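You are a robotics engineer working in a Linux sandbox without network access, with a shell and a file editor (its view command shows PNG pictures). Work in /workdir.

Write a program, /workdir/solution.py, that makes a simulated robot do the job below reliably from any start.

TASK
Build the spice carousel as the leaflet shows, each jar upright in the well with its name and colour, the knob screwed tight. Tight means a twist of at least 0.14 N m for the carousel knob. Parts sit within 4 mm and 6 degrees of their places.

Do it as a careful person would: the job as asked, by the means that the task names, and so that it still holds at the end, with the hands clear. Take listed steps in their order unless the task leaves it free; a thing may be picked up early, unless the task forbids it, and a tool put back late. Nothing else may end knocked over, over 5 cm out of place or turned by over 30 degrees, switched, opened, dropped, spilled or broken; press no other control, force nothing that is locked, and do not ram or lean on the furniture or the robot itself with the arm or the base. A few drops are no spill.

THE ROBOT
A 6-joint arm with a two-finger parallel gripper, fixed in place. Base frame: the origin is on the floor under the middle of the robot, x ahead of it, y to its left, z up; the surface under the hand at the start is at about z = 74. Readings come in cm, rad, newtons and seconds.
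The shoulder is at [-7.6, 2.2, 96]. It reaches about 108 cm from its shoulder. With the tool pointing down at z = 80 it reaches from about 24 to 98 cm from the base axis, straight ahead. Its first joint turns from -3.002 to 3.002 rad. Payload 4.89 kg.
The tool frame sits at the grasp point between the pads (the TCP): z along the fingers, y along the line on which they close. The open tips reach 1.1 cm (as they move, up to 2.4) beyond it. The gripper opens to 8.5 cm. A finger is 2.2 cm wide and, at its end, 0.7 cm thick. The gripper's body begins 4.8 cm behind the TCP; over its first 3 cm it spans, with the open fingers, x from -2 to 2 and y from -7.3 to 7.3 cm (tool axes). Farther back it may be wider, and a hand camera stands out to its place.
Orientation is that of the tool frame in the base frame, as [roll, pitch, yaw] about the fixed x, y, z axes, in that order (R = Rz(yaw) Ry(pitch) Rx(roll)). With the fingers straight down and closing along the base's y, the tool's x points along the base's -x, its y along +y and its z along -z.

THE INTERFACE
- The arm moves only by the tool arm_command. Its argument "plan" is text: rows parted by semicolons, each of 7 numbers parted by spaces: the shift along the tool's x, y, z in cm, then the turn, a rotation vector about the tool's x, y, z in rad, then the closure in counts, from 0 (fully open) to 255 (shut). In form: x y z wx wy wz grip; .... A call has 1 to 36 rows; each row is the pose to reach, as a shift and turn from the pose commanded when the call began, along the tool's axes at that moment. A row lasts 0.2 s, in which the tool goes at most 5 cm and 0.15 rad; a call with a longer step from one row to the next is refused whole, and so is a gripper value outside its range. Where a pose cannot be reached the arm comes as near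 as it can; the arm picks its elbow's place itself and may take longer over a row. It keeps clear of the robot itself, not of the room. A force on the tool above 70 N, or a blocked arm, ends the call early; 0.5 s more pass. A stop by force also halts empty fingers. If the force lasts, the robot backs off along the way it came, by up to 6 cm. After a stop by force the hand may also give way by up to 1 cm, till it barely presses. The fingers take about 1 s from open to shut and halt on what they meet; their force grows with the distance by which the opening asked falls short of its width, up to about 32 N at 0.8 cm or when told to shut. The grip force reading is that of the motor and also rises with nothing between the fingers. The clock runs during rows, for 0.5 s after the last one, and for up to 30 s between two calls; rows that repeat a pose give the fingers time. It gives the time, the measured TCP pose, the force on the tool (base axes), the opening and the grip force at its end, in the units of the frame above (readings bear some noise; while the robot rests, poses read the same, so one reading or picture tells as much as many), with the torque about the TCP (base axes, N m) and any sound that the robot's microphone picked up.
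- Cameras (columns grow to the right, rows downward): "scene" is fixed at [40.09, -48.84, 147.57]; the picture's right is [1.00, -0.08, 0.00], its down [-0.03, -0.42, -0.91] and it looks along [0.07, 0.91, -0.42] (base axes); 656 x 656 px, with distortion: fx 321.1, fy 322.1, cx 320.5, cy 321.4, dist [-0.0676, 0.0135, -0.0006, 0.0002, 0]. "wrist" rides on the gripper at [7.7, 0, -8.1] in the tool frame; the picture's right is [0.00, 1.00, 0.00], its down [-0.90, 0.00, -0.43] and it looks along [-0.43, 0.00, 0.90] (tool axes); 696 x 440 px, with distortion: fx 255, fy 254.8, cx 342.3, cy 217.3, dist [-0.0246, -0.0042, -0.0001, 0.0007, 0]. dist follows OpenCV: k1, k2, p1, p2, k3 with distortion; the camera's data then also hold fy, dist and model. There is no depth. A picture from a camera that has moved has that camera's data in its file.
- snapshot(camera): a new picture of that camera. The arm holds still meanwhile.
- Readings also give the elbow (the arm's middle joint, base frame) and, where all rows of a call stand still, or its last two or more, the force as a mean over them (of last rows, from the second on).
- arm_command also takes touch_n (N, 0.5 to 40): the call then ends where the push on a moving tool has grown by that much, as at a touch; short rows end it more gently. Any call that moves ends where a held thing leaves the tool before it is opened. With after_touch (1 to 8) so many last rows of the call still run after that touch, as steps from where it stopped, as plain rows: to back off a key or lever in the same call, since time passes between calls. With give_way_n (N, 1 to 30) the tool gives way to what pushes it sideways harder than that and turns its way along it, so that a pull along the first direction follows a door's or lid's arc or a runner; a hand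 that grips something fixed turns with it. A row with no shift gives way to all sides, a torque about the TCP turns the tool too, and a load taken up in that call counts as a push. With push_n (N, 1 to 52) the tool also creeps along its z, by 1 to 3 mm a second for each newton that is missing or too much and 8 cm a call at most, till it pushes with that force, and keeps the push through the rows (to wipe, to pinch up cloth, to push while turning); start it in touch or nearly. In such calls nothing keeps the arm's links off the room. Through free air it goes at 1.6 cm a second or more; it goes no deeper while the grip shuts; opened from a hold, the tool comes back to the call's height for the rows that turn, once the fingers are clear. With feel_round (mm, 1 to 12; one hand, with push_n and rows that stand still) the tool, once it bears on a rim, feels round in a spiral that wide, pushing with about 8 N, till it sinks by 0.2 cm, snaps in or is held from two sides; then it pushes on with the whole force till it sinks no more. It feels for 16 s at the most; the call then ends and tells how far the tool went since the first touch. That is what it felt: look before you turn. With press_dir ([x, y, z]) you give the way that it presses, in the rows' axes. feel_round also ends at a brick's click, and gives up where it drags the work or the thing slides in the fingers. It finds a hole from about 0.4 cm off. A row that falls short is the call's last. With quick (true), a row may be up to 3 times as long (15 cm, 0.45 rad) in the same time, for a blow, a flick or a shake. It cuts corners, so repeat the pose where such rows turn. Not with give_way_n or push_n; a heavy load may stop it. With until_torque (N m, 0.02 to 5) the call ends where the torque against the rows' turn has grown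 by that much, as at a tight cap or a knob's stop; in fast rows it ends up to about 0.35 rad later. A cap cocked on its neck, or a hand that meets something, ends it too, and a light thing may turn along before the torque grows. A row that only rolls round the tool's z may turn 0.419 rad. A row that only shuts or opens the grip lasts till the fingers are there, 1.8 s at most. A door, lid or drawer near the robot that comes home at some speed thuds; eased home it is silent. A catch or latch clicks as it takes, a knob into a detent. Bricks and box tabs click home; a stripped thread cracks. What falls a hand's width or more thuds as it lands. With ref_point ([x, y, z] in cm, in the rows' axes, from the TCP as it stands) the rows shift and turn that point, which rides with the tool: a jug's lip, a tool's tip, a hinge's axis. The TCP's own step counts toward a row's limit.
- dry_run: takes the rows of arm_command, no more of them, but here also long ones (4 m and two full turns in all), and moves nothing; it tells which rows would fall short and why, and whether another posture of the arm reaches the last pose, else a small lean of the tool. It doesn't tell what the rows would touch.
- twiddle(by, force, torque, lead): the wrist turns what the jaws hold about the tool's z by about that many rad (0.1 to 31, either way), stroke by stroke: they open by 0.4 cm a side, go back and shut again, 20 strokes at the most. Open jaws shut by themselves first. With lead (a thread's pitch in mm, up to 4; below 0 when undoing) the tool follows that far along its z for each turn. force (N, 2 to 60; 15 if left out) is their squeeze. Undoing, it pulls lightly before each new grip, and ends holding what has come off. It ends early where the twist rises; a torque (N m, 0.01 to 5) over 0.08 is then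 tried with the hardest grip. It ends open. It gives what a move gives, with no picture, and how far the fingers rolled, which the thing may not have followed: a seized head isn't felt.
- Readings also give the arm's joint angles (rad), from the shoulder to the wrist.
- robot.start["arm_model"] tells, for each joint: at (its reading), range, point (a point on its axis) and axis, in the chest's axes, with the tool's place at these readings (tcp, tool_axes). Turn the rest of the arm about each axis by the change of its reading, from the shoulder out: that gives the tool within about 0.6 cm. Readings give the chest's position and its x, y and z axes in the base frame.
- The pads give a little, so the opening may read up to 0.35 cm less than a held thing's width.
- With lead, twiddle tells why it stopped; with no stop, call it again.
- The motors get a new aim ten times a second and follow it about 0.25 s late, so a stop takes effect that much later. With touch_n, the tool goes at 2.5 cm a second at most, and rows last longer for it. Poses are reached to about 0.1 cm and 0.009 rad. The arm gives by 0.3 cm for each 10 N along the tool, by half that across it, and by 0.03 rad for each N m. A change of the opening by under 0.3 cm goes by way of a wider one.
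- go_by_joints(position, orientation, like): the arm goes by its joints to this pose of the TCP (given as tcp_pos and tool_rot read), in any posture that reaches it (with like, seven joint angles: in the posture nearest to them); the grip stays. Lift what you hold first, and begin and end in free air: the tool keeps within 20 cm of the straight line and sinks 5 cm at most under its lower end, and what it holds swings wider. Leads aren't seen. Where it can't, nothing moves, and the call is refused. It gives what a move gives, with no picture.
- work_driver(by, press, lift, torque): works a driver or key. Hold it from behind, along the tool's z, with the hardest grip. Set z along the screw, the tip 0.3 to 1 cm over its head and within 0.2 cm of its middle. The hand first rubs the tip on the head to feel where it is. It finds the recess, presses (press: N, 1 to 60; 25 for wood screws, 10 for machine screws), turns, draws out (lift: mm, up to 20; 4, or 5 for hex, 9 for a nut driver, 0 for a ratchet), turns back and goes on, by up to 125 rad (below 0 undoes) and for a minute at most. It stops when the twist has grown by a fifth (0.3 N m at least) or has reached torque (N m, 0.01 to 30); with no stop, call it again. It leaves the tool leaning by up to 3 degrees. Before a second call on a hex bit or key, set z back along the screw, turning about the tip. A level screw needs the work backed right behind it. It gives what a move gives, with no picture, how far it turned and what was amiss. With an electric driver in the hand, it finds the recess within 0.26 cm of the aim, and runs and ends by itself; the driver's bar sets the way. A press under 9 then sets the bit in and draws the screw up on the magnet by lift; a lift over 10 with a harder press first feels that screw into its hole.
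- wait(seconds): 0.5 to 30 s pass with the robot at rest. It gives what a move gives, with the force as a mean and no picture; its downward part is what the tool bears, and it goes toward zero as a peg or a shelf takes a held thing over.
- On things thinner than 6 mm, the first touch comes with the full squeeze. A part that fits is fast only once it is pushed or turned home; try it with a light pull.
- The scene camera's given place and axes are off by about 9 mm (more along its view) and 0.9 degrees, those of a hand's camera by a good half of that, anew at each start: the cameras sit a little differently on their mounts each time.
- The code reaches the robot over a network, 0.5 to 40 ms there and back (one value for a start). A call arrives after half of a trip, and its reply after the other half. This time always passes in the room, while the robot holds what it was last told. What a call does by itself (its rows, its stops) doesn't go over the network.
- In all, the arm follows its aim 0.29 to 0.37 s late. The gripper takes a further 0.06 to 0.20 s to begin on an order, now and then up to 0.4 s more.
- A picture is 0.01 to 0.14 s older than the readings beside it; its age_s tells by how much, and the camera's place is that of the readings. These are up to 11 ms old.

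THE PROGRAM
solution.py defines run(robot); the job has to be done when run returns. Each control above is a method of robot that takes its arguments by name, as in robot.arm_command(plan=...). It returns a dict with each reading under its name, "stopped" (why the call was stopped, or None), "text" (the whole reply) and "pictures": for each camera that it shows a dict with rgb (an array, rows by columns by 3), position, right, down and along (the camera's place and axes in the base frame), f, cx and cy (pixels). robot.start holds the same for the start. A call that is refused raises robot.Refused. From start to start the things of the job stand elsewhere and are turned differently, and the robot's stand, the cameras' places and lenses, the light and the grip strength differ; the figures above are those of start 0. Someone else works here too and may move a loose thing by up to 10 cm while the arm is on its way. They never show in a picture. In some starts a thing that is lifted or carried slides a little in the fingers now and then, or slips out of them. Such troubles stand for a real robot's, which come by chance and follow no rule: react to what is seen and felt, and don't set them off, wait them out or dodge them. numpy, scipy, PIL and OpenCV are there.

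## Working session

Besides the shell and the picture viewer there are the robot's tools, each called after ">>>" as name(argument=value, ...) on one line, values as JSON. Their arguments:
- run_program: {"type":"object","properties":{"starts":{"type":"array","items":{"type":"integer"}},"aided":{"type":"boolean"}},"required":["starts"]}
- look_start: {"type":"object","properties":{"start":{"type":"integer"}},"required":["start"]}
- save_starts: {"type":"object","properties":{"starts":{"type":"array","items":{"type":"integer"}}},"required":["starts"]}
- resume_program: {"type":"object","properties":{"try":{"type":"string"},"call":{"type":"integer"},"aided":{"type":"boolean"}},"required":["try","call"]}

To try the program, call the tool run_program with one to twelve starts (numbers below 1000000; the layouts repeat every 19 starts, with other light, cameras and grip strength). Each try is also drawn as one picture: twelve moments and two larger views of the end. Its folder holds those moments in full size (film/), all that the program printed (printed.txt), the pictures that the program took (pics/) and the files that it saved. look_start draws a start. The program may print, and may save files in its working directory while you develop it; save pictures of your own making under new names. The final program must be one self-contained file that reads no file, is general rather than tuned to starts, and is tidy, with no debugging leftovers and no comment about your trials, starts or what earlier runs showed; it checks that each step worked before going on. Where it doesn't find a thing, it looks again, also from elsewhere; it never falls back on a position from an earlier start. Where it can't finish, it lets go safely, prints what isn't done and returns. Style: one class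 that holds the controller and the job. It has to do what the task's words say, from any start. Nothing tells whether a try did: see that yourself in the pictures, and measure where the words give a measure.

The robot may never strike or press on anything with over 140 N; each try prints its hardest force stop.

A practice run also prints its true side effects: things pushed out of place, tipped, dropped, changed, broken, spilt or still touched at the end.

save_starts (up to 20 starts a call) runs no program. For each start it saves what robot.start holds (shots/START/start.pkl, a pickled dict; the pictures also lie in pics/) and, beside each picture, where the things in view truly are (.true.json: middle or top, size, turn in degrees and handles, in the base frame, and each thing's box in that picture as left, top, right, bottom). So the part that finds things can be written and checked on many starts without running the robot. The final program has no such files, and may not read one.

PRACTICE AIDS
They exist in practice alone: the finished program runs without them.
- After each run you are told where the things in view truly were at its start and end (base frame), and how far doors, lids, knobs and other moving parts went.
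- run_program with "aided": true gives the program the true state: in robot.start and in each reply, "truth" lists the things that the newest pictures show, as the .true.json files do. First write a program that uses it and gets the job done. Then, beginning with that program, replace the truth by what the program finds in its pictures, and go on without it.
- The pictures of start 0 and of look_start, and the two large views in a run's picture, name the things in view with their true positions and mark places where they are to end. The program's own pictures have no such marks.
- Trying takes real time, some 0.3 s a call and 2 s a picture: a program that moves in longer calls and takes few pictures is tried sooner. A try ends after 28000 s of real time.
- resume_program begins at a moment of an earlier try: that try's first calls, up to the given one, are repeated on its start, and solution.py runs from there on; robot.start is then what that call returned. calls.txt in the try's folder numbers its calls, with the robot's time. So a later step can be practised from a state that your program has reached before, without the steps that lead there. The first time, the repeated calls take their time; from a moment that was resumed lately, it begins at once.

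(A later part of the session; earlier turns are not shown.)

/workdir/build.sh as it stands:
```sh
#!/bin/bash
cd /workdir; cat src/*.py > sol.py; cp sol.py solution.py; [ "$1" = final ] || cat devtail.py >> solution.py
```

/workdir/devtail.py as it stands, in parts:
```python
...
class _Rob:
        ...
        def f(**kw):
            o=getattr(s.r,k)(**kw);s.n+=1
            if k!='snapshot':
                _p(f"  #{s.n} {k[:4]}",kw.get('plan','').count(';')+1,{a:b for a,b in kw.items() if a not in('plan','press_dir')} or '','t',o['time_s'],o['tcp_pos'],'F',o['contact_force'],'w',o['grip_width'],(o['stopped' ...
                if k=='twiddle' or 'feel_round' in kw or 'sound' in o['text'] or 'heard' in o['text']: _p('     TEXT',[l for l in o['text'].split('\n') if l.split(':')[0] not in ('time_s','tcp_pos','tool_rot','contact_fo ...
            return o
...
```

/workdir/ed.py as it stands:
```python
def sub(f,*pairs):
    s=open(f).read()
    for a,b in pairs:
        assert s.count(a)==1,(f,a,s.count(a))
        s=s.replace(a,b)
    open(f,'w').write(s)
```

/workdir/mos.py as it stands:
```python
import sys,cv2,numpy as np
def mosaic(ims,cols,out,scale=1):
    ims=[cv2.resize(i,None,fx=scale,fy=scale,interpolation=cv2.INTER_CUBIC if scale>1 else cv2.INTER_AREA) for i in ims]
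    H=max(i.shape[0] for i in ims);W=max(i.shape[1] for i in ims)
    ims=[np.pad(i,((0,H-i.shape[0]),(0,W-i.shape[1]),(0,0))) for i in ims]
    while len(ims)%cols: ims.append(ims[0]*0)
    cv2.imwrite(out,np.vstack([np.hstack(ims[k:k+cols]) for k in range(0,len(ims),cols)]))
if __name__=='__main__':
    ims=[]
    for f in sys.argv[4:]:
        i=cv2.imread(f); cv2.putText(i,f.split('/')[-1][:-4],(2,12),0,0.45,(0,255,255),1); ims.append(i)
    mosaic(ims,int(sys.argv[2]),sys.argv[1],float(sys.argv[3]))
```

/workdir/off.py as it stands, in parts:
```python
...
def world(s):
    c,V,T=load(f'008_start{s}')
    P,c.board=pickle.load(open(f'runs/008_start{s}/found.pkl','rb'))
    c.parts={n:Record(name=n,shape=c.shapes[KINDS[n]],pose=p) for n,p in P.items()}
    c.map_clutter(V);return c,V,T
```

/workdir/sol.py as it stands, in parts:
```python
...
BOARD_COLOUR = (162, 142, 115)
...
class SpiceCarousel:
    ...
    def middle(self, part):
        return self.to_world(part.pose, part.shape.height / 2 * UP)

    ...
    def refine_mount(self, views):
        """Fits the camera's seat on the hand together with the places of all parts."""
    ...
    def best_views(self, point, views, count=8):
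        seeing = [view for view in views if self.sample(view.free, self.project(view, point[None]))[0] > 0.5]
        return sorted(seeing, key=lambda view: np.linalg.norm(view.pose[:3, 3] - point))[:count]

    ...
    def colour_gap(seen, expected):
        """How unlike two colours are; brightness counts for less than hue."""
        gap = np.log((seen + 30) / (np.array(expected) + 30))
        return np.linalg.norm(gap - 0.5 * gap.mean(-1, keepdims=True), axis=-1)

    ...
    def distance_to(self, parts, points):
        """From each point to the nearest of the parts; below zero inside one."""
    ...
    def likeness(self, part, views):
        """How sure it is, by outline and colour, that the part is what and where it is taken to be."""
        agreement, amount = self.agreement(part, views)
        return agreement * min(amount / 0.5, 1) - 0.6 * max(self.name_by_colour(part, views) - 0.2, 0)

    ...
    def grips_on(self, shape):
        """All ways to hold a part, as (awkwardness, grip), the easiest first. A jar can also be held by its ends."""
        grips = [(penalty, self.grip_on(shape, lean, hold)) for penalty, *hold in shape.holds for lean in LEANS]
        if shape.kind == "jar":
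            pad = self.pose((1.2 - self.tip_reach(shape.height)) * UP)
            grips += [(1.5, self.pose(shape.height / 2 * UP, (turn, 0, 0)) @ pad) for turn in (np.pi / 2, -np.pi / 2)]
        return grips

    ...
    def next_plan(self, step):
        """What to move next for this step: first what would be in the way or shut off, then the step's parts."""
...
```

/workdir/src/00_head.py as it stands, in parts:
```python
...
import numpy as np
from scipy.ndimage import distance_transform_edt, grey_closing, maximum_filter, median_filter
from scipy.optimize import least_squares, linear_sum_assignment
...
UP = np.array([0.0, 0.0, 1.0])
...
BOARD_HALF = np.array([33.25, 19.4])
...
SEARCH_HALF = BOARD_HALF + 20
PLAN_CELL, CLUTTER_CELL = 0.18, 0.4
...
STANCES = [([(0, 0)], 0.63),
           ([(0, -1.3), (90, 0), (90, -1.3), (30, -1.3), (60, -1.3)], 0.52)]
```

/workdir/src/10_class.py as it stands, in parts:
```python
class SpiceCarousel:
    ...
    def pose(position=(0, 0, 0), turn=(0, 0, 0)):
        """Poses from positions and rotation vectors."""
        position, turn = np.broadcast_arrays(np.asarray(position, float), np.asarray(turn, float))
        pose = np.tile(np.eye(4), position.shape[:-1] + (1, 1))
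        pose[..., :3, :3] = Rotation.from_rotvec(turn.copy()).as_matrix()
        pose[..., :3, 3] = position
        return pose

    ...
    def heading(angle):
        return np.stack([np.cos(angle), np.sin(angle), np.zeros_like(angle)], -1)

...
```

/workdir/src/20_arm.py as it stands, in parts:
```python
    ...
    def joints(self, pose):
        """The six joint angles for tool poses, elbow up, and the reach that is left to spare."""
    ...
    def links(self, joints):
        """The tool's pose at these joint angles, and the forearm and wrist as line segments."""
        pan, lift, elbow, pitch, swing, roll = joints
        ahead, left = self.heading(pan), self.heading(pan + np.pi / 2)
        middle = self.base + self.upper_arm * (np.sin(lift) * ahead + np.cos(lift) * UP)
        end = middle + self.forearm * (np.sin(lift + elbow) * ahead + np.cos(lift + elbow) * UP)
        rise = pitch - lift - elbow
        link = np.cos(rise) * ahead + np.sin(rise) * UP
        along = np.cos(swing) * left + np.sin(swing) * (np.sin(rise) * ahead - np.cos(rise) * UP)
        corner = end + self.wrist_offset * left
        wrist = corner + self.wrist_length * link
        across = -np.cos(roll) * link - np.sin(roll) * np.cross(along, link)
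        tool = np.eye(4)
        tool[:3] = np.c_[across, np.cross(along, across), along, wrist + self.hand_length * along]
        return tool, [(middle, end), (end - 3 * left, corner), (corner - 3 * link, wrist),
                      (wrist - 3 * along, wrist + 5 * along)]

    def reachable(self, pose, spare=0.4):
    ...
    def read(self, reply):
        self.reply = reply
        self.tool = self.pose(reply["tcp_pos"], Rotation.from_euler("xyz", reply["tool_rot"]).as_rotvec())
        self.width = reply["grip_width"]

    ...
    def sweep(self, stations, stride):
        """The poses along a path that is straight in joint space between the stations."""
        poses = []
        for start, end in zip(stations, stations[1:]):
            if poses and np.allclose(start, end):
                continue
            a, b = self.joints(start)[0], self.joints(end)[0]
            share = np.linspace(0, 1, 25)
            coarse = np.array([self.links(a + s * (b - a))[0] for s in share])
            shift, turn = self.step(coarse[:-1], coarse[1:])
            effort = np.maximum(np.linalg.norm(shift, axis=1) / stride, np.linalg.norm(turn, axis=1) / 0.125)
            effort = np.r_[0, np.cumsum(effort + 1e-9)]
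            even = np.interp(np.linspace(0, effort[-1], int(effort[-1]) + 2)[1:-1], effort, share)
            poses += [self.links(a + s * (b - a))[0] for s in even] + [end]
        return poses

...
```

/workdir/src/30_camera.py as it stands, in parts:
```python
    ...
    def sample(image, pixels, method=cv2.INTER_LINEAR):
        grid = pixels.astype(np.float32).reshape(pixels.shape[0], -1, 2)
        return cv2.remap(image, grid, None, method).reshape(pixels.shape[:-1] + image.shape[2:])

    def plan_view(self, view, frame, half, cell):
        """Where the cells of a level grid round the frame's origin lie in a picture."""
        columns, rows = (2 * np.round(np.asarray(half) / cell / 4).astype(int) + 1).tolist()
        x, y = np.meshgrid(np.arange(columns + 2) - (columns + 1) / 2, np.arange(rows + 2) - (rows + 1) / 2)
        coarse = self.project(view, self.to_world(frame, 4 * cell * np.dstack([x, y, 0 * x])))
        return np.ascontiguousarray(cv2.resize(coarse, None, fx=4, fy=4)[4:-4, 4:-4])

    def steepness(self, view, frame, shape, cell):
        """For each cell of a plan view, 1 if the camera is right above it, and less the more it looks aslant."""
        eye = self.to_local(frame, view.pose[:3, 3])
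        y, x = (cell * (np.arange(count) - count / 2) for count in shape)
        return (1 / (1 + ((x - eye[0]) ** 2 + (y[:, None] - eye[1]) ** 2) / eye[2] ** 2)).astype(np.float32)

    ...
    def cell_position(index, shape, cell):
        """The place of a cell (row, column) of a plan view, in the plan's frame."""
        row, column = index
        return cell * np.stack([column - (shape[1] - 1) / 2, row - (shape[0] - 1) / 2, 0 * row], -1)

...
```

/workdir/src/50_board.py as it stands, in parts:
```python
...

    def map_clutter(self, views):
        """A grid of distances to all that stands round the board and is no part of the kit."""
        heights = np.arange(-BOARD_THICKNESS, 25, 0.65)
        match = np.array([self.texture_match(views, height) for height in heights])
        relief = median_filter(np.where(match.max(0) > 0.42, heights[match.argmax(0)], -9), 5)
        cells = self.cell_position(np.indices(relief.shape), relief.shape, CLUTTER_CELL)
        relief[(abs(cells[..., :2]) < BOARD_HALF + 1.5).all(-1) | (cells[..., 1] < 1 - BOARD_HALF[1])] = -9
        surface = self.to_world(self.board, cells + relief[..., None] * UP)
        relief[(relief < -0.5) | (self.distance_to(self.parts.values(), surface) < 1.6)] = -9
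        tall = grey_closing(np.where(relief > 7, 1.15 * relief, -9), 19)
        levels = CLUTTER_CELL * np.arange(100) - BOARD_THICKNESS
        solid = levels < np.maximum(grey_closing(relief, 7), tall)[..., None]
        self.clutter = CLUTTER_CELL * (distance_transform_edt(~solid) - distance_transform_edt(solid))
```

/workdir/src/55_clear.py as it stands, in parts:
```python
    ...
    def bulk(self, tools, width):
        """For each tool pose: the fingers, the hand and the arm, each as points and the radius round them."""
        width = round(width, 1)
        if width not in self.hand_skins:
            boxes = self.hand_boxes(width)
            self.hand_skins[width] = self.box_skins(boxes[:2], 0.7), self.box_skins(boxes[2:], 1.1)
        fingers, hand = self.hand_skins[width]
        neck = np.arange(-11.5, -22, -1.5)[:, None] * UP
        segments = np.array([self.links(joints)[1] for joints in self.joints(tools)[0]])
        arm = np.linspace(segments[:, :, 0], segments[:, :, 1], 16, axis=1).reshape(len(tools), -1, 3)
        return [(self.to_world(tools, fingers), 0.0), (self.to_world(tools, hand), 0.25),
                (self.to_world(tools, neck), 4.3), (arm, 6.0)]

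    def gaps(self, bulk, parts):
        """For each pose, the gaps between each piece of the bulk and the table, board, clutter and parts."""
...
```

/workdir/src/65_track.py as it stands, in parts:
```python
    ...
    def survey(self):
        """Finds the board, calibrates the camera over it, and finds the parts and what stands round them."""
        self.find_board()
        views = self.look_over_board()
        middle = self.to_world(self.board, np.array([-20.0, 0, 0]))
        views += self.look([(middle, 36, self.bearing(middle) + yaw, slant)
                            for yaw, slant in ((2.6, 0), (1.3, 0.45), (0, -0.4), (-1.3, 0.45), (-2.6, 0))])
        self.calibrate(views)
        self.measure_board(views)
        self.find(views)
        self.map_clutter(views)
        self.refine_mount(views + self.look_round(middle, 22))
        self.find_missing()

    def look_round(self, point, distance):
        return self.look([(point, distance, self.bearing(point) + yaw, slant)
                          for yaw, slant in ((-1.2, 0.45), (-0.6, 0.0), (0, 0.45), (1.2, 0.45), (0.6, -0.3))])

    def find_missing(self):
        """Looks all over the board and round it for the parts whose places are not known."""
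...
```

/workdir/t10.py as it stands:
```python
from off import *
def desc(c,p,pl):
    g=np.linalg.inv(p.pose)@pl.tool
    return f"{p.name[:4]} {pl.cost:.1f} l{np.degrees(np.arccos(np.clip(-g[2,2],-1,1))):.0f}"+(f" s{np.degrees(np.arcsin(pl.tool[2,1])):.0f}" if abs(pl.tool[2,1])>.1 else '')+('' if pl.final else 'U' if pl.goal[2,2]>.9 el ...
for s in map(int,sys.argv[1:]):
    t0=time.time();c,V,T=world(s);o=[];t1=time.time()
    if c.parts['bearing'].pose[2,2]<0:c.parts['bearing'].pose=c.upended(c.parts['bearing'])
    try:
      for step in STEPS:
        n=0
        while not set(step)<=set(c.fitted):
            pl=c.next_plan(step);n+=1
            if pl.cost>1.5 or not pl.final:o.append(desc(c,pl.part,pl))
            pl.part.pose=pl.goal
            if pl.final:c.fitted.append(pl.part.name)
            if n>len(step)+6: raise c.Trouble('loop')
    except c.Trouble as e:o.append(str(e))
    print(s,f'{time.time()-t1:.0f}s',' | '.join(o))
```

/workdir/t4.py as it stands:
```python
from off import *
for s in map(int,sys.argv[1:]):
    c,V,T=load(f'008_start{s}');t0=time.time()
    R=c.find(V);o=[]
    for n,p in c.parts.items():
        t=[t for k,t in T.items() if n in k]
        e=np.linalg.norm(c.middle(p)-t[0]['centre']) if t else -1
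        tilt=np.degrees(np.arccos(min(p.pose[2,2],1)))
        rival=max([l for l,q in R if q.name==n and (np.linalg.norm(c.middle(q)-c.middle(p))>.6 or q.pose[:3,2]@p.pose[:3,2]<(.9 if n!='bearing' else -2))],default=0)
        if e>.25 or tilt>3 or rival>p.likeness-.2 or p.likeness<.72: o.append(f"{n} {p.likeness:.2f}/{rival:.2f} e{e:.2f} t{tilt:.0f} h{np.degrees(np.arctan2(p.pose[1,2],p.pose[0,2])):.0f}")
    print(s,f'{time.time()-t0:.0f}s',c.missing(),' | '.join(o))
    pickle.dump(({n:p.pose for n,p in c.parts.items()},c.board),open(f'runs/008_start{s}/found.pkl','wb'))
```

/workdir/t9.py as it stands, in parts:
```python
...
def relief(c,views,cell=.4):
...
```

```bash
cd /workdir && python - <<'E'
from ed import sub
s=open('src/10_class.py').read()+open('src/20_arm.py').read()
sub('src/20_arm.py',('''        """The tool's pose at these joint angles, and the forearm and wrist as line segments."""
        pan, lift, elbow, pitch, swing, roll = joints
        ahead, left = self.heading(pan), self.heading(pan + np.pi / 2)
''','''        """For each row of joint angles, the tool's pose, and the forearm and wrist as line segments."""
        lift, elbow, pitch, swing, roll = joints.T[1:, :, None]
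        ahead, left = self.heading(joints[:, 0]), self.heading(joints[:, 0] + np.pi / 2)
'''),("""        tool = np.eye(4)
        tool[:3] = np.c_[across, np.cross(along, across), along, wrist + self.hand_length * along]
        return tool, [(middle, end), (end - 3 * left, corner), (corner - 3 * link, wrist),
                      (wrist - 3 * along, wrist + 5 * along)]
""","""        tools = self.pose(wrist + self.hand_length * along)
        tools[:, :3, :3] = np.dstack([across, np.cross(along, across), along])
        return tools, np.moveaxis([(middle, end), (end - 3 * left, corner), (corner - 3 * link, wrist),
                                   (wrist - 3 * along, wrist + 5 * along)], 2, 0)
"""),
("coarse = np.array([self.links(a + s * (b - a))[0] for s in share])","coarse = self.links(a + np.outer(share, b - a))[0]"),
("int(effort[-1]) + 2)[1:-1], effort, share)\n            poses += [self.links(a + s * (b - a))[0] for s in even] + [end]","int(effort[-1]) + 2), effort, share)\n            poses += [*self.links(a + np.outer(even, b - a))[0][1:-1], end]"))
sub('src/55_clear.py',("np.array([self.links(joints)[1] for joints in self.joints(tools)[0]])","self.links(self.joints(tools)[0])[1]"))
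E
./build.sh; cat > t16.py <<'E'
from off import *
import cProfile,pstats
c,V,T=world(4)
pr=cProfile.Profile();pr.enable();c.next_plan(['bearing']);pr.disable();pstats.Stats(pr).sort_stats('tottime').print_stats(8)
c.parts={n:p for n,p in c.parts.items() if n in('foot','cloves')};p=c.parts['cloves']
for _,g in c.grips_on(p.shape)[-2:]:
    tools=p.pose@c.pose(turn=np.radians(np.arange(0,360,4))[:,None]*UP)@g
    tools=tools[(tools[:,2,2]<-.4)&(c.joints(tools)[1]>0)]
    print(np.c_[np.degrees(np.arccos(-tools[:,2,2])),c.joints(tools)[0],c.joints(tools)[1],c.gaps(c.bulk(tools,8),[])])
E
python t16.py | cut -c1-150
```

```text
         1165632 function calls (1165624 primitive calls) in 4.703 seconds

   Ordered by: internal time
   List reduced from 172 to 8 due to restriction <8>

   ncalls  tottime  percall  cumtime  percall filename:lineno(function)
    26089    1.304    0.000    1.304    0.000 {method 'reduce' of 'numpy.ufunc' objects}
     3886    1.270    0.000    1.591    0.000 /workdir/sol.py:660(distance_to)
      393    0.462    0.001    4.043    0.010 /workdir/sol.py:879(gaps)
     6033    0.361    0.000    0.361    0.000 /workdir/sol.py:137(to_local)
    28201    0.185    0.000    0.224    0.000 /workdir/sol.py:132(to_world)
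     8242    0.080    0.000    0.080    0.000 {built-in method builtins.abs}
     1509    0.075    0.000    0.266    0.000 /workdir/sol.py:172(joints)


[[63.6  -0.13  1.55  0.47  3.05  1.02 -0.31  2.27  0.48  1.44 -3.27  0.95  2.84  5.88 -4.3  -2.06]
 [59.6  -0.12  1.52  0.5   2.96  1.05 -0.34  2.53  0.46  1.2  -2.47  1.35  3.57  6.17 -2.25 -2.21]
 [55.6  -0.12  1.49  0.51  2.87  1.08 -0.37  2.59  0.45  1.5  -1.65  1.75  4.26  6.69 -0.23 -2.31]
 [51.6  -0.11  1.47  0.49  2.77  1.11 -0.4   2.47  0.44  1.5  -0.82  1.75  4.93  7.2   1.77 -2.4 ]
 [47.6  -0.1   1.46  0.46  2.66  1.14 -0.43  2.15  0.44  1.5   0.03  2.15  5.56  7.27  3.71 -2.31]
 [43.6  -0.09  1.47  0.4   2.54  1.18 -0.45  1.66  0.45  1.5   0.89  2.15  6.15  7.92  5.59 -2.06]
 [39.6  -0.09  1.49  0.31  2.41  1.21 -0.47  1.01  0.47  1.5   1.75  2.55  6.7   8.05  7.41 -1.58]
 [35.6  -0.08  1.55  0.14  2.23  1.25 -0.48  0.19  0.49  1.44  2.61  2.95  7.21  8.76  9.15 -0.85]]
[[63.6  -0.13  1.55  0.47  3.05  1.02  2.84  2.27  0.48  1.44  0.71  0.95  2.84  5.88 -4.3  -2.06]
 [59.6  -0.12  1.52  0.5   2.96  1.05  2.8   2.53  0.46  1.2   1.39  1.35  3.57  6.17 -2.25 -2.21]
 [55.6  -0.12  1.49  0.51  2.87  1.08  2.77  2.59  0.45  1.5   1.7   1.75  4.26  6.69 -0.23 -2.31]
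 [51.6  -0.11  1.47  0.49  2.77  1.11  2.74  2.47  0.44  1.5   1.95  1.75  4.93  7.2   1.77 -2.4 ]
 [47.6  -0.1   1.46  0.46  2.66  1.14  2.71  2.15  0.44  1.5   2.19  2.15  5.56  7.27  3.71 -2.31]
 [43.6  -0.09  1.47  0.4   2.54  1.18  2.69  1.66  0.45  1.5   2.44  2.15  6.15  7.92  5.59 -2.06]
 [39.6  -0.09  1.49  0.31  2.41  1.21  2.67  1.01  0.47  1.5   2.68  2.55  6.7   8.05  7.41 -1.58]
 [35.6  -0.08  1.55  0.14  2.23  1.25  2.66  0.19  0.49  1.44  2.91  2.95  7.21  8.76  9.15 -0.85]]
```

```bash
cd /workdir && cat > t16.py <<'E'
from off import *
c,V,T=world(4)
h=(c.clutter<0).sum(2)*CLUTTER_CELL
im=cv2.applyColorMap((h*8).clip(0,255).astype(np.uint8),cv2.COLORMAP_JET)[::-1]
im=cv2.resize(im,None,fx=3.3,fy=3.3,interpolation=0)
a=cv2.imread([f'shots/4/pics/{f}' for f in os.listdir('shots/4/pics') if 'scene' in f and f.endswith('png')][0]);a=cv2.resize(a[250:560,150:656],None,fx=2,fy=2)
o=np.zeros((656,a.shape[1]+im.shape[1],3),np.uint8);o[:a.shape[0],:a.shape[1]]=a;o[:im.shape[0],a.shape[1]:]=im;cv2.imwrite('/tmp/m.png',cv2.resize(o,None,fx=.75,fy=.75));print(h.max(),[(k,t['centre'],t['size']) for k,t in T.items() if 'jar' not in k])
E
python t16.py
```

```text
Traceback (most recent call last):
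  File "/workdir/t16.py", line 7, in <module>
    o=np.zeros((656,a.shape[1]+im.shape[1],3),np.uint8);o[:a.shape[0],:a.shape[1]]=a;o[:im.shape[0],a.shape[1]:]=im;cv2.imwrite('/tmp/m.png',cv2.resize(o,None,fx=.75,fy=.75));print(h.max(),[(k,t['centre'],t['size']) for k,t in T.items() if 'jar' not in k])
                                                                                     ~^^^^^^^^^^^^^^^^^^^^^^^^^^
ValueError: could not broadcast input array from shape (673,884,3) into shape (656,884,3)
```

View /tmp/m.png

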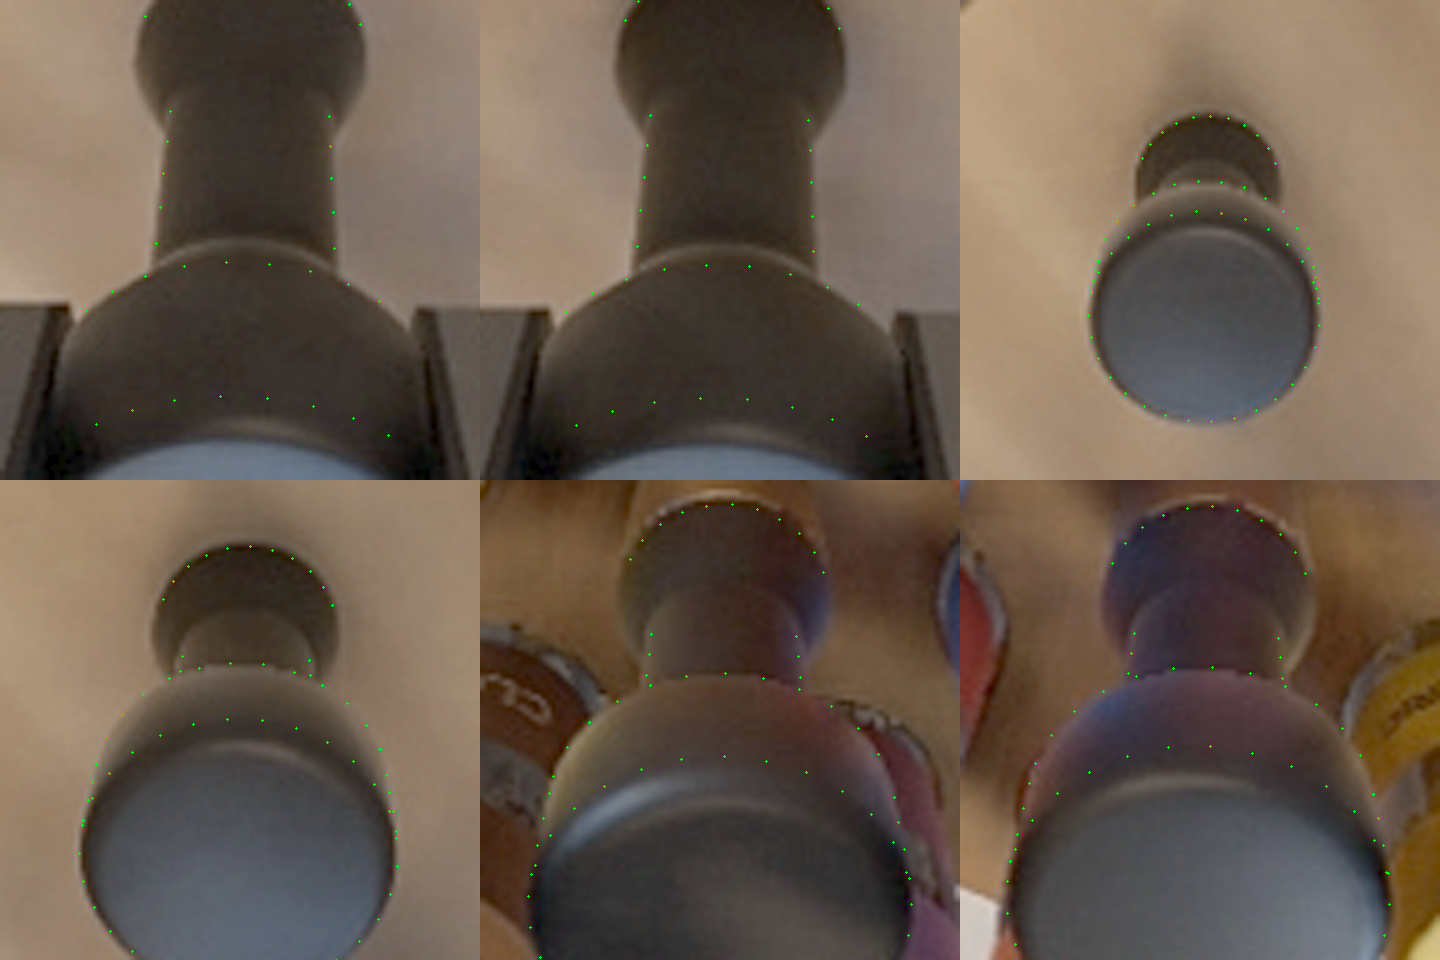

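```bash
cd /workdir && rm /tmp/m.png; sed -i 's/zeros((656/zeros((680/' t16.py && python t16.py
```

```text
24.0 [('carousel foot', [80.9, 37.2, 85.3], [13.6, 13.6, 20.0]), ('brass bearing', [77.3, 15.6, 76.0], [3.4, 3.2, 1.4]), ('spacer tube', [63.4, 11.2, 78.8], [2.5, 2.4, 7.0]), ('walnut tier', [51.1, 33.4, 77.4], [16.8, 16.8, 4.2])]
```

View /tmp/m.png

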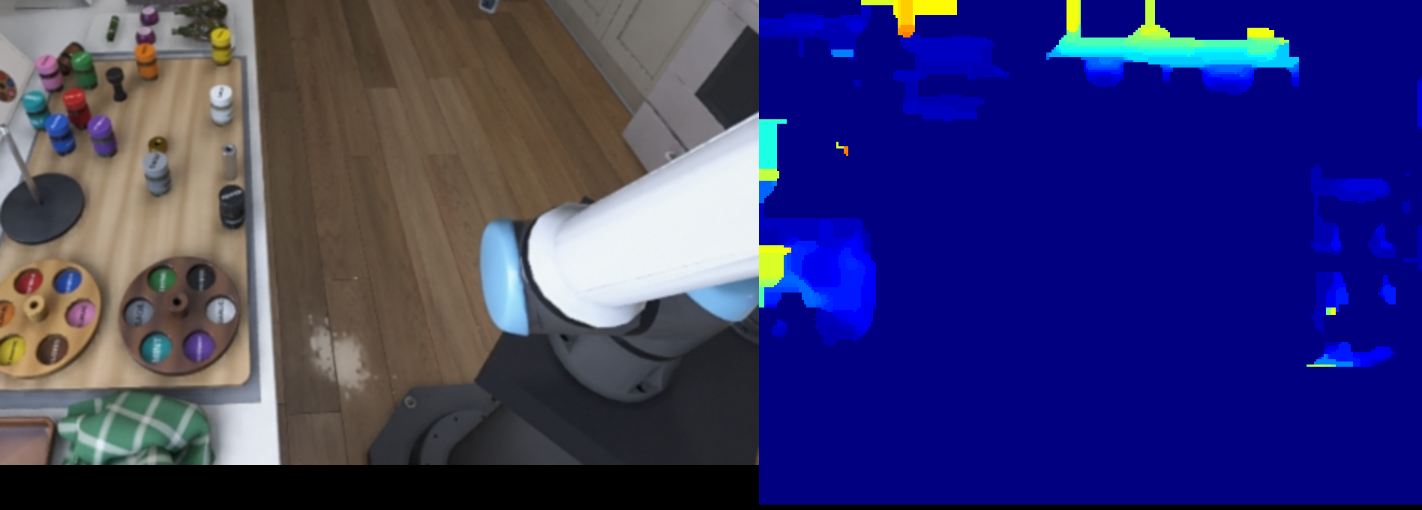

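```bash
cd /workdir && cat > t16.py <<'E'
from off import *
ims=[]
for s in S:
    c,V,T=world(s)
    h=(c.clutter<0).sum(2)*CLUTTER_CELL
    im=np.ascontiguousarray(cv2.applyColorMap((h*8).clip(0,255).astype(np.uint8),cv2.COLORMAP_JET)[::-1])
    ims.append(cv2.putText(im,str(s),(120,150),0,.6,(255,255,255)))
    tot=0;w=1e-9
    for v in V:
        px=c.plan_view(v,c.board,SEARCH_HALF,CLUTTER_CELL);k=(c.sample(v.free,px)*c.steepness(v,c.board,px.shape[:2],CLUTTER_CELL)**20)[...,None];tot=tot+k*c.sample(v.rgb,px);w=w+k
    ims.append((tot/w).astype(np.uint8)[::-1,:,::-1])
mosaic(ims,6,'/tmp/m.png')
E
python - <<'E'
from ed import sub
sub('src/50_board.py',("""        levels = CLUTTER_CELL""","""        patches = label(tall > 0)[0]
        specks = np.bincount(patches.ravel())[patches] < 50
        relief[specks] = tall[specks] = 5
        levels = CLUTTER_CELL"""))
sub('src/00_head.py',("grey_closing, max","grey_closing, label, max"),("(60, -1.3)], 0.52)]","(60, -1.3)], 0.52),\n           ([(0, 3.2), (0, 14.4), (180, 0), (15, 0), (0, 1.2), (75, 0), (105, 0), (45, 0),\n             (0, 4.2), (90, 4.75), (0, 15.4), (90, 15.95)], 0.52)]"))
E
./build.sh; python t16.py
```

```text
(no output)
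```

View /tmp/m.png

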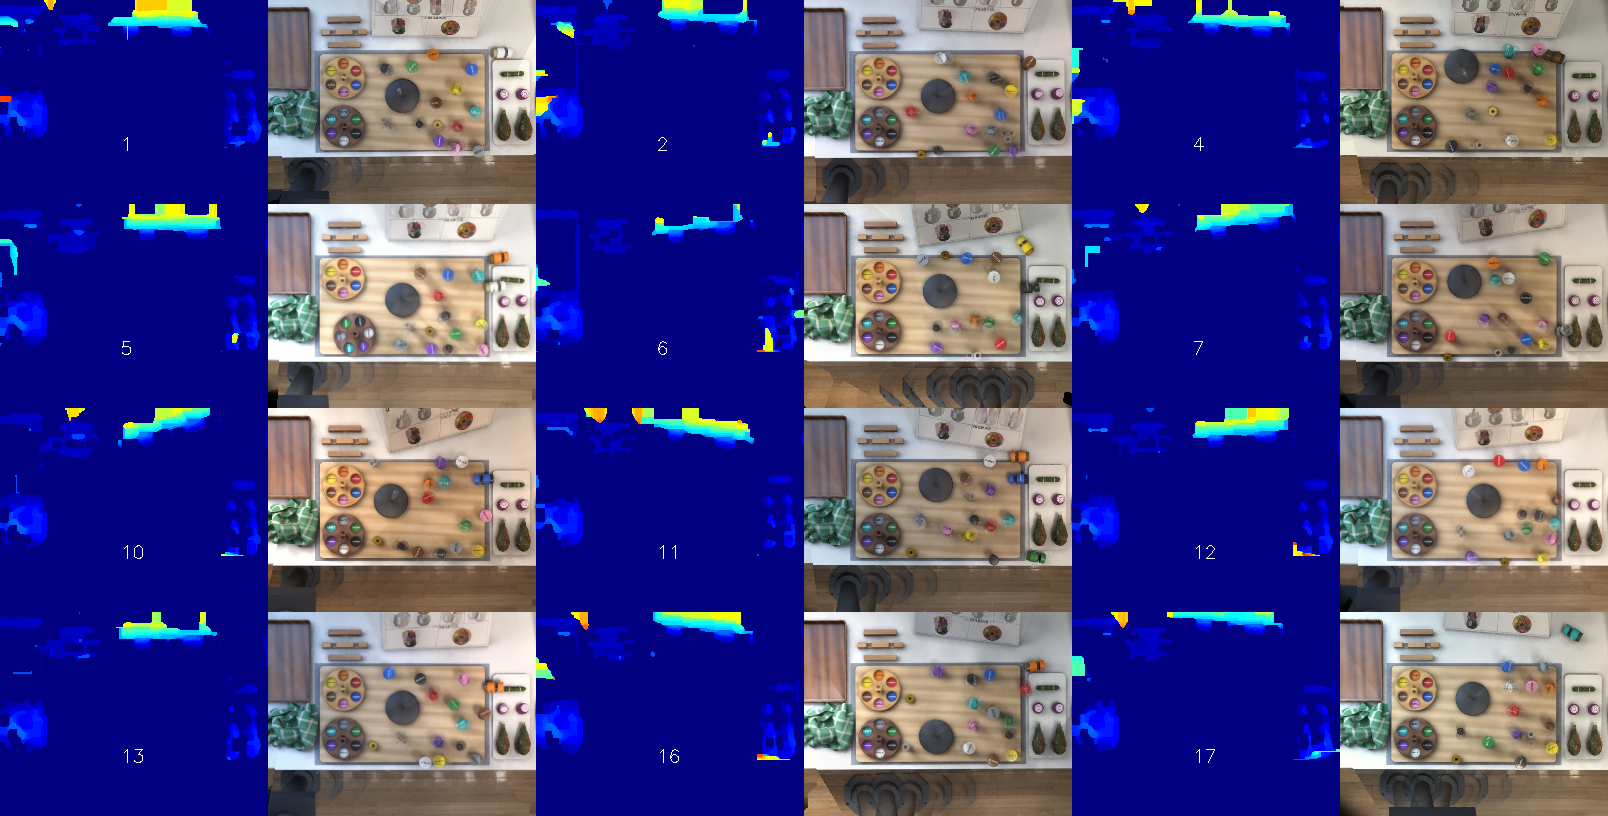

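```bash
cd /workdir && python - <<'E'
from ed import sub
sub('src/50_board.py',("[patches] < 50","[patches] < 300"),
("""    def map_clutter(self, views):
        \"\"\"A grid of distances to all that stands round the board and is no part of the kit.\"\"\"
""","""    def bare_wood(self, views):
        \"\"\"For each cell round the board, whether the pictures show the board's colour there now and then.\"\"\"
        bare, seen = 0.0, 0.0
        for view in views:
            pixels = self.plan_view(view, self.board, SEARCH_HALF, CLUTTER_CELL)
            free = self.sample(view.free, pixels)
            bare += free * (self.colour_gap(self.sample(view.rgb, pixels) * self.gain, BOARD_COLOUR) < 0.35)
            seen += free
        return bare >= 0.25 * seen

    def map_clutter(self, views):
        \"\"\"A grid of distances to all that stands on or round the board and is no part of the kit.\"\"\"
"""),
("""        tall = grey_closing(""","""        foreign = (abs(cells[..., :2]) < BOARD_HALF - 0.5).all(-1) & ~self.bare_wood(views)
        foreign &= self.distance_to(self.parts.values(), cells + UP) > 2.5
        relief[maximum_filter(median_filter(foreign, 5), 5)] = 3.5
        tall = grey_closing("""))
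sub('src/65_track.py',("""        self.map_clutter(views)
        self.refine_mount(views + self.look_round(middle, 22))
        self.find_missing()
""","""        self.find_missing()
        self.map_clutter(views)
        self.refine_mount(views + self.look_round(middle, 22))
"""))
E
./build.sh; rm /tmp/m.png; python t16.py
```

```text
(no output)
```

View /tmp/m.png

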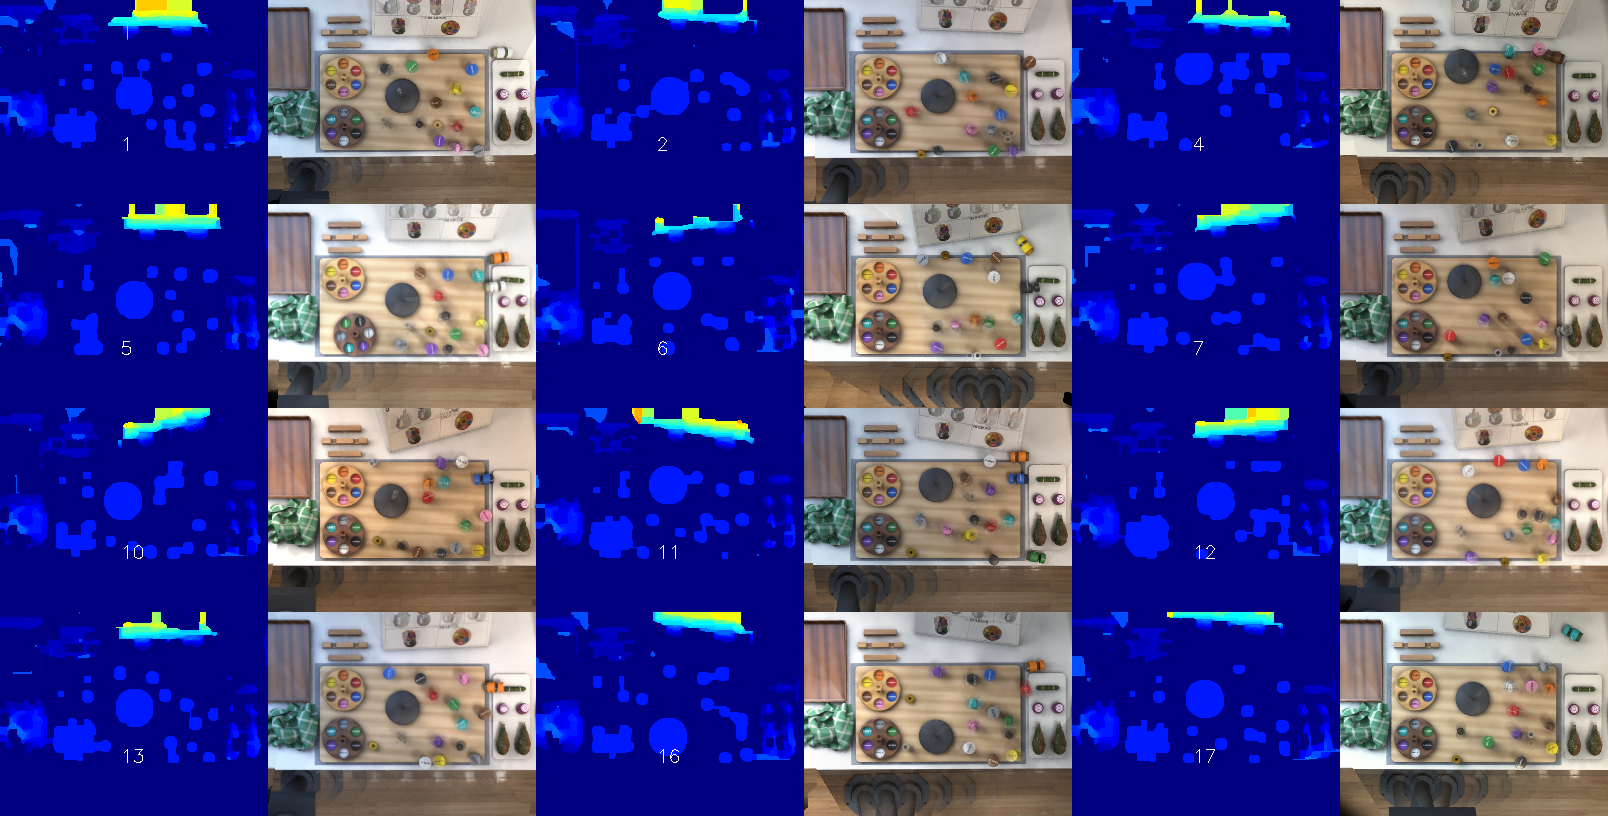

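```bash
cd /workdir && sed -i 's/self.distance_to(self.parts.values(), cells + UP)/self.distance_to(self.parts.values(), self.to_world(self.board, cells + UP))/' src/50_board.py && ./build.sh && cat > t17.py <<'E'
from off import *
for s in S:
    c,V,T=world(s)
    h=(c.clutter<0).sum(2)>5;cells=c.cell_position(np.indices(h.shape),h.shape,CLUTTER_CELL);m=h&(abs(cells[...,:2])<BOARD_HALF).all(-1)
    print(s,m.sum(),(cells[m].min(0),cells[m].max(0)) if m.any() else '')
E
python t17.py; python -u t10.py 4 5 6 10 11 13 &
python - <<'E'
from ed import sub
sub('t4.py',("""        rival=max([l for l,q in R if q.name==n and (np.linalg.norm(c.middle(q)-c.middle(p))>.6 or q.pose[:3,2]@p.pose[:3,2]<(.9 if n!='bearing' else -2))],default=0)
""","        rival=0;p.likeness=c.likeness(p,c.best_views(c.middle(p),V))\n"),("if e>.25 or","if n=='knob' or e>.25 or"))
E
python -u t4.py 2 7 12 16 17; wait
```

```text
1 0 
2 0 
4 0 
5 0 
6 0 
7 0 
10 0 
11 0 
12 0 
13 0 
16 0 
17 0 
2 16s [] cloves 0.74/0.00 e0.25 t0 h0 | pepper 0.70/0.00 e0.12 t0 h0 | knob 0.79/0.00 e-1.00 t0 h0 | bearing 0.68/0.00 e0.24 t29 h-87
4 46s bear 3.1 l40 | waln 2.3 l40 | suma 1.5 l32 | clov 7.8 l90L | clov 3.3 l48U
7 35s [] knob 0.83/0.00 e-1.00 t0 h0 | sage 0.77/0.00 e0.08 t30 h-2 | bearing 0.67/0.00 e0.05 t36 h-89
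12 15s [] knob 0.78/0.00 e-1.00 t0 h0 | bearing 0.71/0.00 e0.11 t30 h-87
16 12s [] knob 0.86/0.00 e-1.00 t0 h0 | cumin 0.70/0.00 e0.10 t92 h-38
17 13s [] knob 0.82/0.00 e-1.00 t0 h0 | mint 0.68/0.00 e0.06 t90 h60
5 84s bear 1.6 l0U | bear 1.4 l0U | bear 3.2 l40 | waln 2.3 l40 | garl 6.0 l104 s7L | garl 3.6 l48U | cumi 7.8 l112 s16L | cumi 3.3 l48U
6 58s bear 2.1 l16 s8U | bear 1.2 l0U | bear 3.8 l40 | waln 2.3 l40 | pepp 4.3 l64U | turm 5.8 l56 s-10U
10 36s bear 3.1 l40 | waln 2.3 l40 | juni 4.0 l64U
11 78s bear 3.2 l40 | waln 2.3 l40 | thym 5.8 l88L | thym 3.7 l56U | juni 4.2 l64U | cumi 7.9 l90L | cumi 3.3 l48U
13 47s bear 3.4 l40 | waln 2.4 l40 | cumi 5.7 l88 s11L | cumi 3.4 l48U
```

```bash
cd /workdir && python - <<'E'
import re
s=open('src/50_board.py').read()
a=s.index("    def bare_wood");b=s.index("    def map_clutter");s=s[:a]+s[b:]
a=s.index("        foreign = (abs");b=s.index("        tall = grey");s=s[:a]+s[b:]
s=s.replace("stands on or round","stands round")
open('src/50_board.py','w').write(s)
E
./build.sh; python -m pyflakes sol.py 2>&1 | head; python -c "import sol"
```

```text
python3.13: No module named pyflakes
```

>>> run_program(starts=[1,2,4,6], aided=true)

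```text
start 1: the program ran to its end; ended at 27 s after 17 calls; force stops 0; side effects: none; picture: runs/017_start1/film.png
truly, at the start (base frame, cm): carousel foot middle [46.1, 51.5, 85.3], turned -1.0 degrees; brass bearing middle [60.1, 39.7, 76.0], turned -86.0 degrees; spacer tube middle [39.8, 40.5, 78.8], turned -35.0 degrees; thyme jar middle [49.7, 63.5, 78.9], turned -132.0 degrees; sage jar middle [76.1, 29.8, 78.9], turned -152.0 degrees; mint jar middle [74.7, 44.9, 78.9], turned -8.0 degrees; rosemary jar middle [60.7, 33.2, 78.9], turned -101.0 degrees; garlic jar middle [85.4, 68.0, 76.0], turned 91.0 degrees; pepper jar middle [39.1, 62.5, 78.9], turned -108.0 degrees; walnut tier middle [22.5, 39.5, 77.4], turned -1.0 degrees; paprika jar middle [68.0, 38.6, 78.9], turned -22.0 degrees; cumin jar middle [59.0, 67.4, 78.9], turned 18.0 degrees; turmeric jar middle [67.6, 53.3, 78.9], turned -104.0 degrees; cloves jar middle [59.9, 48.6, 78.9], turned -173.0 degrees; sumac jar middle [68.0, 30.8, 78.9], turned -147.0 degrees; juniper jar middle [73.4, 61.4, 78.9], turned -78.0 degrees
truly, at the end (base frame, cm): carousel foot middle [46.1, 51.5, 85.3], turned -1.0 degrees; brass bearing middle [60.1, 39.7, 76.0], turned -86.0 degrees; spacer tube middle [39.8, 40.5, 78.8], turned -35.0 degrees; thyme jar middle [49.7, 63.5, 78.9], turned -132.0 degrees; sage jar middle [76.1, 29.8, 78.9], turned -152.0 degrees; mint jar middle [74.7, 44.9, 78.9], turned -8.0 degrees; rosemary jar middle [60.7, 33.2, 78.9], turned -101.0 degrees; garlic jar middle [85.4, 68.0, 76.0], turned 91.0 degrees; pepper jar middle [39.1, 62.5, 78.9], turned -108.0 degrees; walnut tier middle [22.5, 39.5, 77.4], turned -1.0 degrees; paprika jar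 middle [68.0, 38.6, 78.9], turned -22.0 degrees; cumin jar middle [59.0, 67.4, 78.9], turned 18.0 degrees; turmeric jar middle [67.6, 53.3, 78.9], turned -104.0 degrees; cloves jar middle [59.9, 48.6, 78.9], turned -173.0 degrees; sumac jar middle [68.0, 30.8, 78.9], turned -147.0 degrees; juniper jar middle [73.4, 61.4, 78.9], turned -78.0 degrees
T: the arm fell short
Stopped: the arm fell short. Not fitted: bearing, walnut tier, garlic, pepper, thyme, sage, mint, rosemary, spacer, bamboo tier, sumac, juniper, paprika, cumin, turmeric, cloves, knob
T: the arm fell short
The hand is not clear: the arm fell short.

start 2: the program ran to its end; ended at 985 s after 453 calls; force stops 0; side effects: none; picture: runs/017_start2/film.png
truly, at the start (base frame, cm): carousel foot middle [46.3, 56.5, 85.3], turned -1.0 degrees; brass bearing middle [39.3, 33.5, 75.4], turned -70.0 degrees; spacer tube middle [74.3, 40.7, 78.8], turned 61.0 degrees; thyme jar middle [68.4, 34.9, 78.9], turned -128.0 degrees; sage jar middle [67.6, 42.6, 78.9], turned -169.0 degrees; mint jar middle [56.9, 64.5, 78.9], turned 105.0 degrees; rosemary jar middle [76.5, 34.6, 78.9], turned -93.0 degrees; garlic jar middle [48.4, 71.2, 78.9], turned 124.0 degrees; pepper jar middle [68.8, 63.4, 78.9], turned -164.0 degrees; walnut tier middle [22.7, 44.6, 77.4], turned -1.0 degrees; paprika jar middle [35.2, 50.6, 78.9], turned -10.0 degrees; cumin jar middle [59.7, 56.1, 78.9], turned -172.0 degrees; turmeric jar middle [75.0, 58.8, 78.9], turned -2.0 degrees; cloves jar middle [81.2, 68.2, 78.8], turned 48.0 degrees; sumac jar middle [59.0, 42.6, 78.9], turned 178.0 degrees; juniper jar middle [71.5, 49.0, 78.9], turned -79.0 degrees
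truly, at the end (base frame, cm): carousel foot middle [46.3, 56.5, 85.3], turned -1.0 degrees; spacer tube middle [46.3, 56.5, 86.2], turned 81.0 degrees; thyme jar middle [51.1, 59.4, 82.5], turned -4.0 degrees; sage jar middle [46.1, 62.3, 82.5], turned 129.0 degrees; mint jar middle [41.4, 59.3, 82.5], turned -84.0 degrees; rosemary jar middle [41.3, 53.6, 82.5], turned -72.0 degrees; garlic jar middle [46.2, 50.8, 82.5], turned -125.0 degrees; pepper jar middle [51.1, 53.8, 82.5], turned -173.0 degrees; walnut tier middle [46.2, 56.5, 80.6], turned 1.0 degrees; paprika jar middle [51.1, 59.5, 93.7], turned 18.0 degrees; cumin jar middle [46.1, 62.2, 93.7], turned 149.0 degrees; turmeric jar middle [41.2, 59.2, 93.7], turned -80.0 degrees; cloves jar middle [41.2, 53.5, 93.7], turned 142.0 degrees; sumac jar middle [46.3, 50.7, 93.7], turned -139.0 degrees; juniper jar middle [51.1, 53.8, 93.7], turned -98.0 degrees; bamboo tier middle [46.2, 56.5, 91.8], turned 1.0 degrees
T: there is no clear way for the arm
The carousel is built and its knob is tight.

start 4: the program ran to its end; ended at 1116 s after 527 calls; force stops 0; side effects: none; picture: runs/017_start4/film.png
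truly, at the start (base frame, cm): carousel foot middle [80.9, 37.2, 85.3], turned 141.0 degrees; brass bearing middle [77.3, 15.6, 76.0], turned -109.0 degrees; spacer tube middle [63.4, 11.2, 78.8], turned 156.0 degrees; thyme jar middle [101.0, 14.4, 78.9], turned 98.0 degrees; sage jar middle [70.1, 21.1, 78.9], turned -60.0 degrees; mint jar middle [97.8, 26.9, 78.9], turned -151.0 degrees; rosemary jar middle [83.5, 22.4, 78.9], turned 112.0 degrees; garlic jar middle [73.8, 2.7, 78.9], turned -53.0 degrees; pepper jar middle [56.5, 17.5, 78.9], turned -112.0 degrees; walnut tier middle [51.1, 33.4, 77.4], turned -45.0 degrees; paprika jar middle [92.7, 21.6, 78.9], turned 60.0 degrees; cumin jar middle [93.8, 4.3, 78.9], turned 128.0 degrees; turmeric jar middle [86.3, -9.5, 78.9], turned -67.0 degrees; cloves jar middle [109.2, 13.2, 77.3], turned -152.0 degrees; sumac jar middle [105.4, 19.7, 78.9], turned 125.0 degrees; juniper jar middle [89.4, 27.2, 78.9], turned -57.0 degrees
truly, at the end (base frame, cm): carousel foot middle [80.9, 37.2, 85.3], turned 141.0 degrees; mint jar middle [79.6, 42.6, 82.5], turned 148.0 degrees; rosemary jar middle [75.4, 38.7, 82.5], turned 80.0 degrees; garlic jar middle [76.8, 33.1, 82.5], turned 55.0 degrees; walnut tier middle [80.8, 37.1, 80.6], turned -47.0 degrees; paprika jar middle [86.3, 35.2, 93.7], turned 56.0 degrees; cumin jar middle [85.1, 40.8, 93.7], turned 124.0 degrees; turmeric jar middle [79.8, 42.7, 93.7], turned 7.0 degrees; cloves jar middle [75.5, 38.9, 93.7], turned 142.0 degrees; sumac jar middle [76.6, 33.4, 93.7], turned 49.0 degrees; juniper jar middle [81.9, 31.5, 93.7], turned -110.0 degrees; bamboo tier middle [80.8, 37.1, 91.8], turned -49.0 degrees; carousel knob middle [80.9, 37.2, 97.3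], turned 93.0 degrees; large beech board middle [74.6, 23.7, 74.7], turned -45.0 degrees; short oak bar middle [74.2, 55.9, 75.1], turned -45.0 degrees; spice carousel leaflet middle [108.8, 40.3, 87.3], turned -47.0 degrees
T: the bearing does not sit at its place
T: there is no clear way for the arm
T: stopped in row 4: the held thing left the tool; th
T: the cloves is not in the hand
The carousel is built and its knob is tight.

start 6: the program ran to its end; ended at 1071 s after 480 calls; force stops 0; side effects: none; picture: runs/017_start6/film.png
truly, at the start (base frame, cm): carousel foot middle [70.4, 18.3, 85.3], turned -98.0 degrees; brass bearing middle [84.8, 16.2, 75.5], turned 3.0 degrees; spacer tube middle [45.4, 4.5, 78.8], turned 91.0 degrees; thyme jar middle [57.4, -1.5, 78.9], turned 72.0 degrees; sage jar middle [82.6, 25.3, 78.9], turned -49.0 degrees; mint jar middle [60.1, -13.2, 78.9], turned 122.0 degrees; rosemary jar middle [48.0, 20.1, 78.9], turned 64.0 degrees; garlic jar middle [76.9, -3.3, 78.9], turned -5.0 degrees; pepper jar middle [71.6, -17.5, 77.2], turned -172.0 degrees; walnut tier middle [54.8, 42.5, 77.4], turned -90.0 degrees; paprika jar middle [49.2, -5.6, 78.9], turned -55.0 degrees; cumin jar middle [59.0, 4.3, 78.9], turned 178.0 degrees; turmeric jar middle [88.2, -16.0, 76.0], turned 128.0 degrees; cloves jar middle [83.2, -4.0, 78.9], turned 42.0 degrees; sumac jar middle [56.5, 11.9, 78.9], turned -87.0 degrees; juniper jar middle [83.1, 8.0, 78.9], turned -108.0 degrees
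truly, at the end (base frame, cm): carousel foot middle [70.3, 18.3, 85.3], turned -98.0 degrees; thyme jar middle [72.9, 13.3, 82.5], turned 85.0 degrees; sage jar middle [75.9, 18.1, 82.5], turned -40.0 degrees; mint jar middle [73.3, 23.1, 82.5], turned -68.0 degrees; rosemary jar middle [67.7, 23.4, 82.5], turned 80.0 degrees; garlic jar middle [64.5, 18.5, 82.5], turned -78.0 degrees; pepper jar middle [67.3, 13.6, 82.5], turned -124.0 degrees; walnut tier middle [70.3, 18.4, 80.6], turned -92.0 degrees; paprika jar middle [72.6, 13.0, 93.7], turned -69.0 degrees; cumin jar middle [76.0, 17.8, 93.7], turned -136.0 degrees; turmeric jar middle [73.4, 22.9, 93.7], turned -126.0 degrees; cloves jar middle [67.9, 23.4, 93.7], turned 157.0 degrees; sumac jar middle [64.4, 18.8, 93.7], turned 7.0 degrees; juniper jar middle [66.8, 13.7, 93.7], turned 158.0 degrees; bamboo tier middle [70.2, 18.3, 91.8], turned -95.0 degrees; carousel knob middle [70.3, 18.3, 97.3], turned -121.0 degrees
T: stopped in row 7: the force on the tool changed by
The carousel is built and its knob is tight.
```

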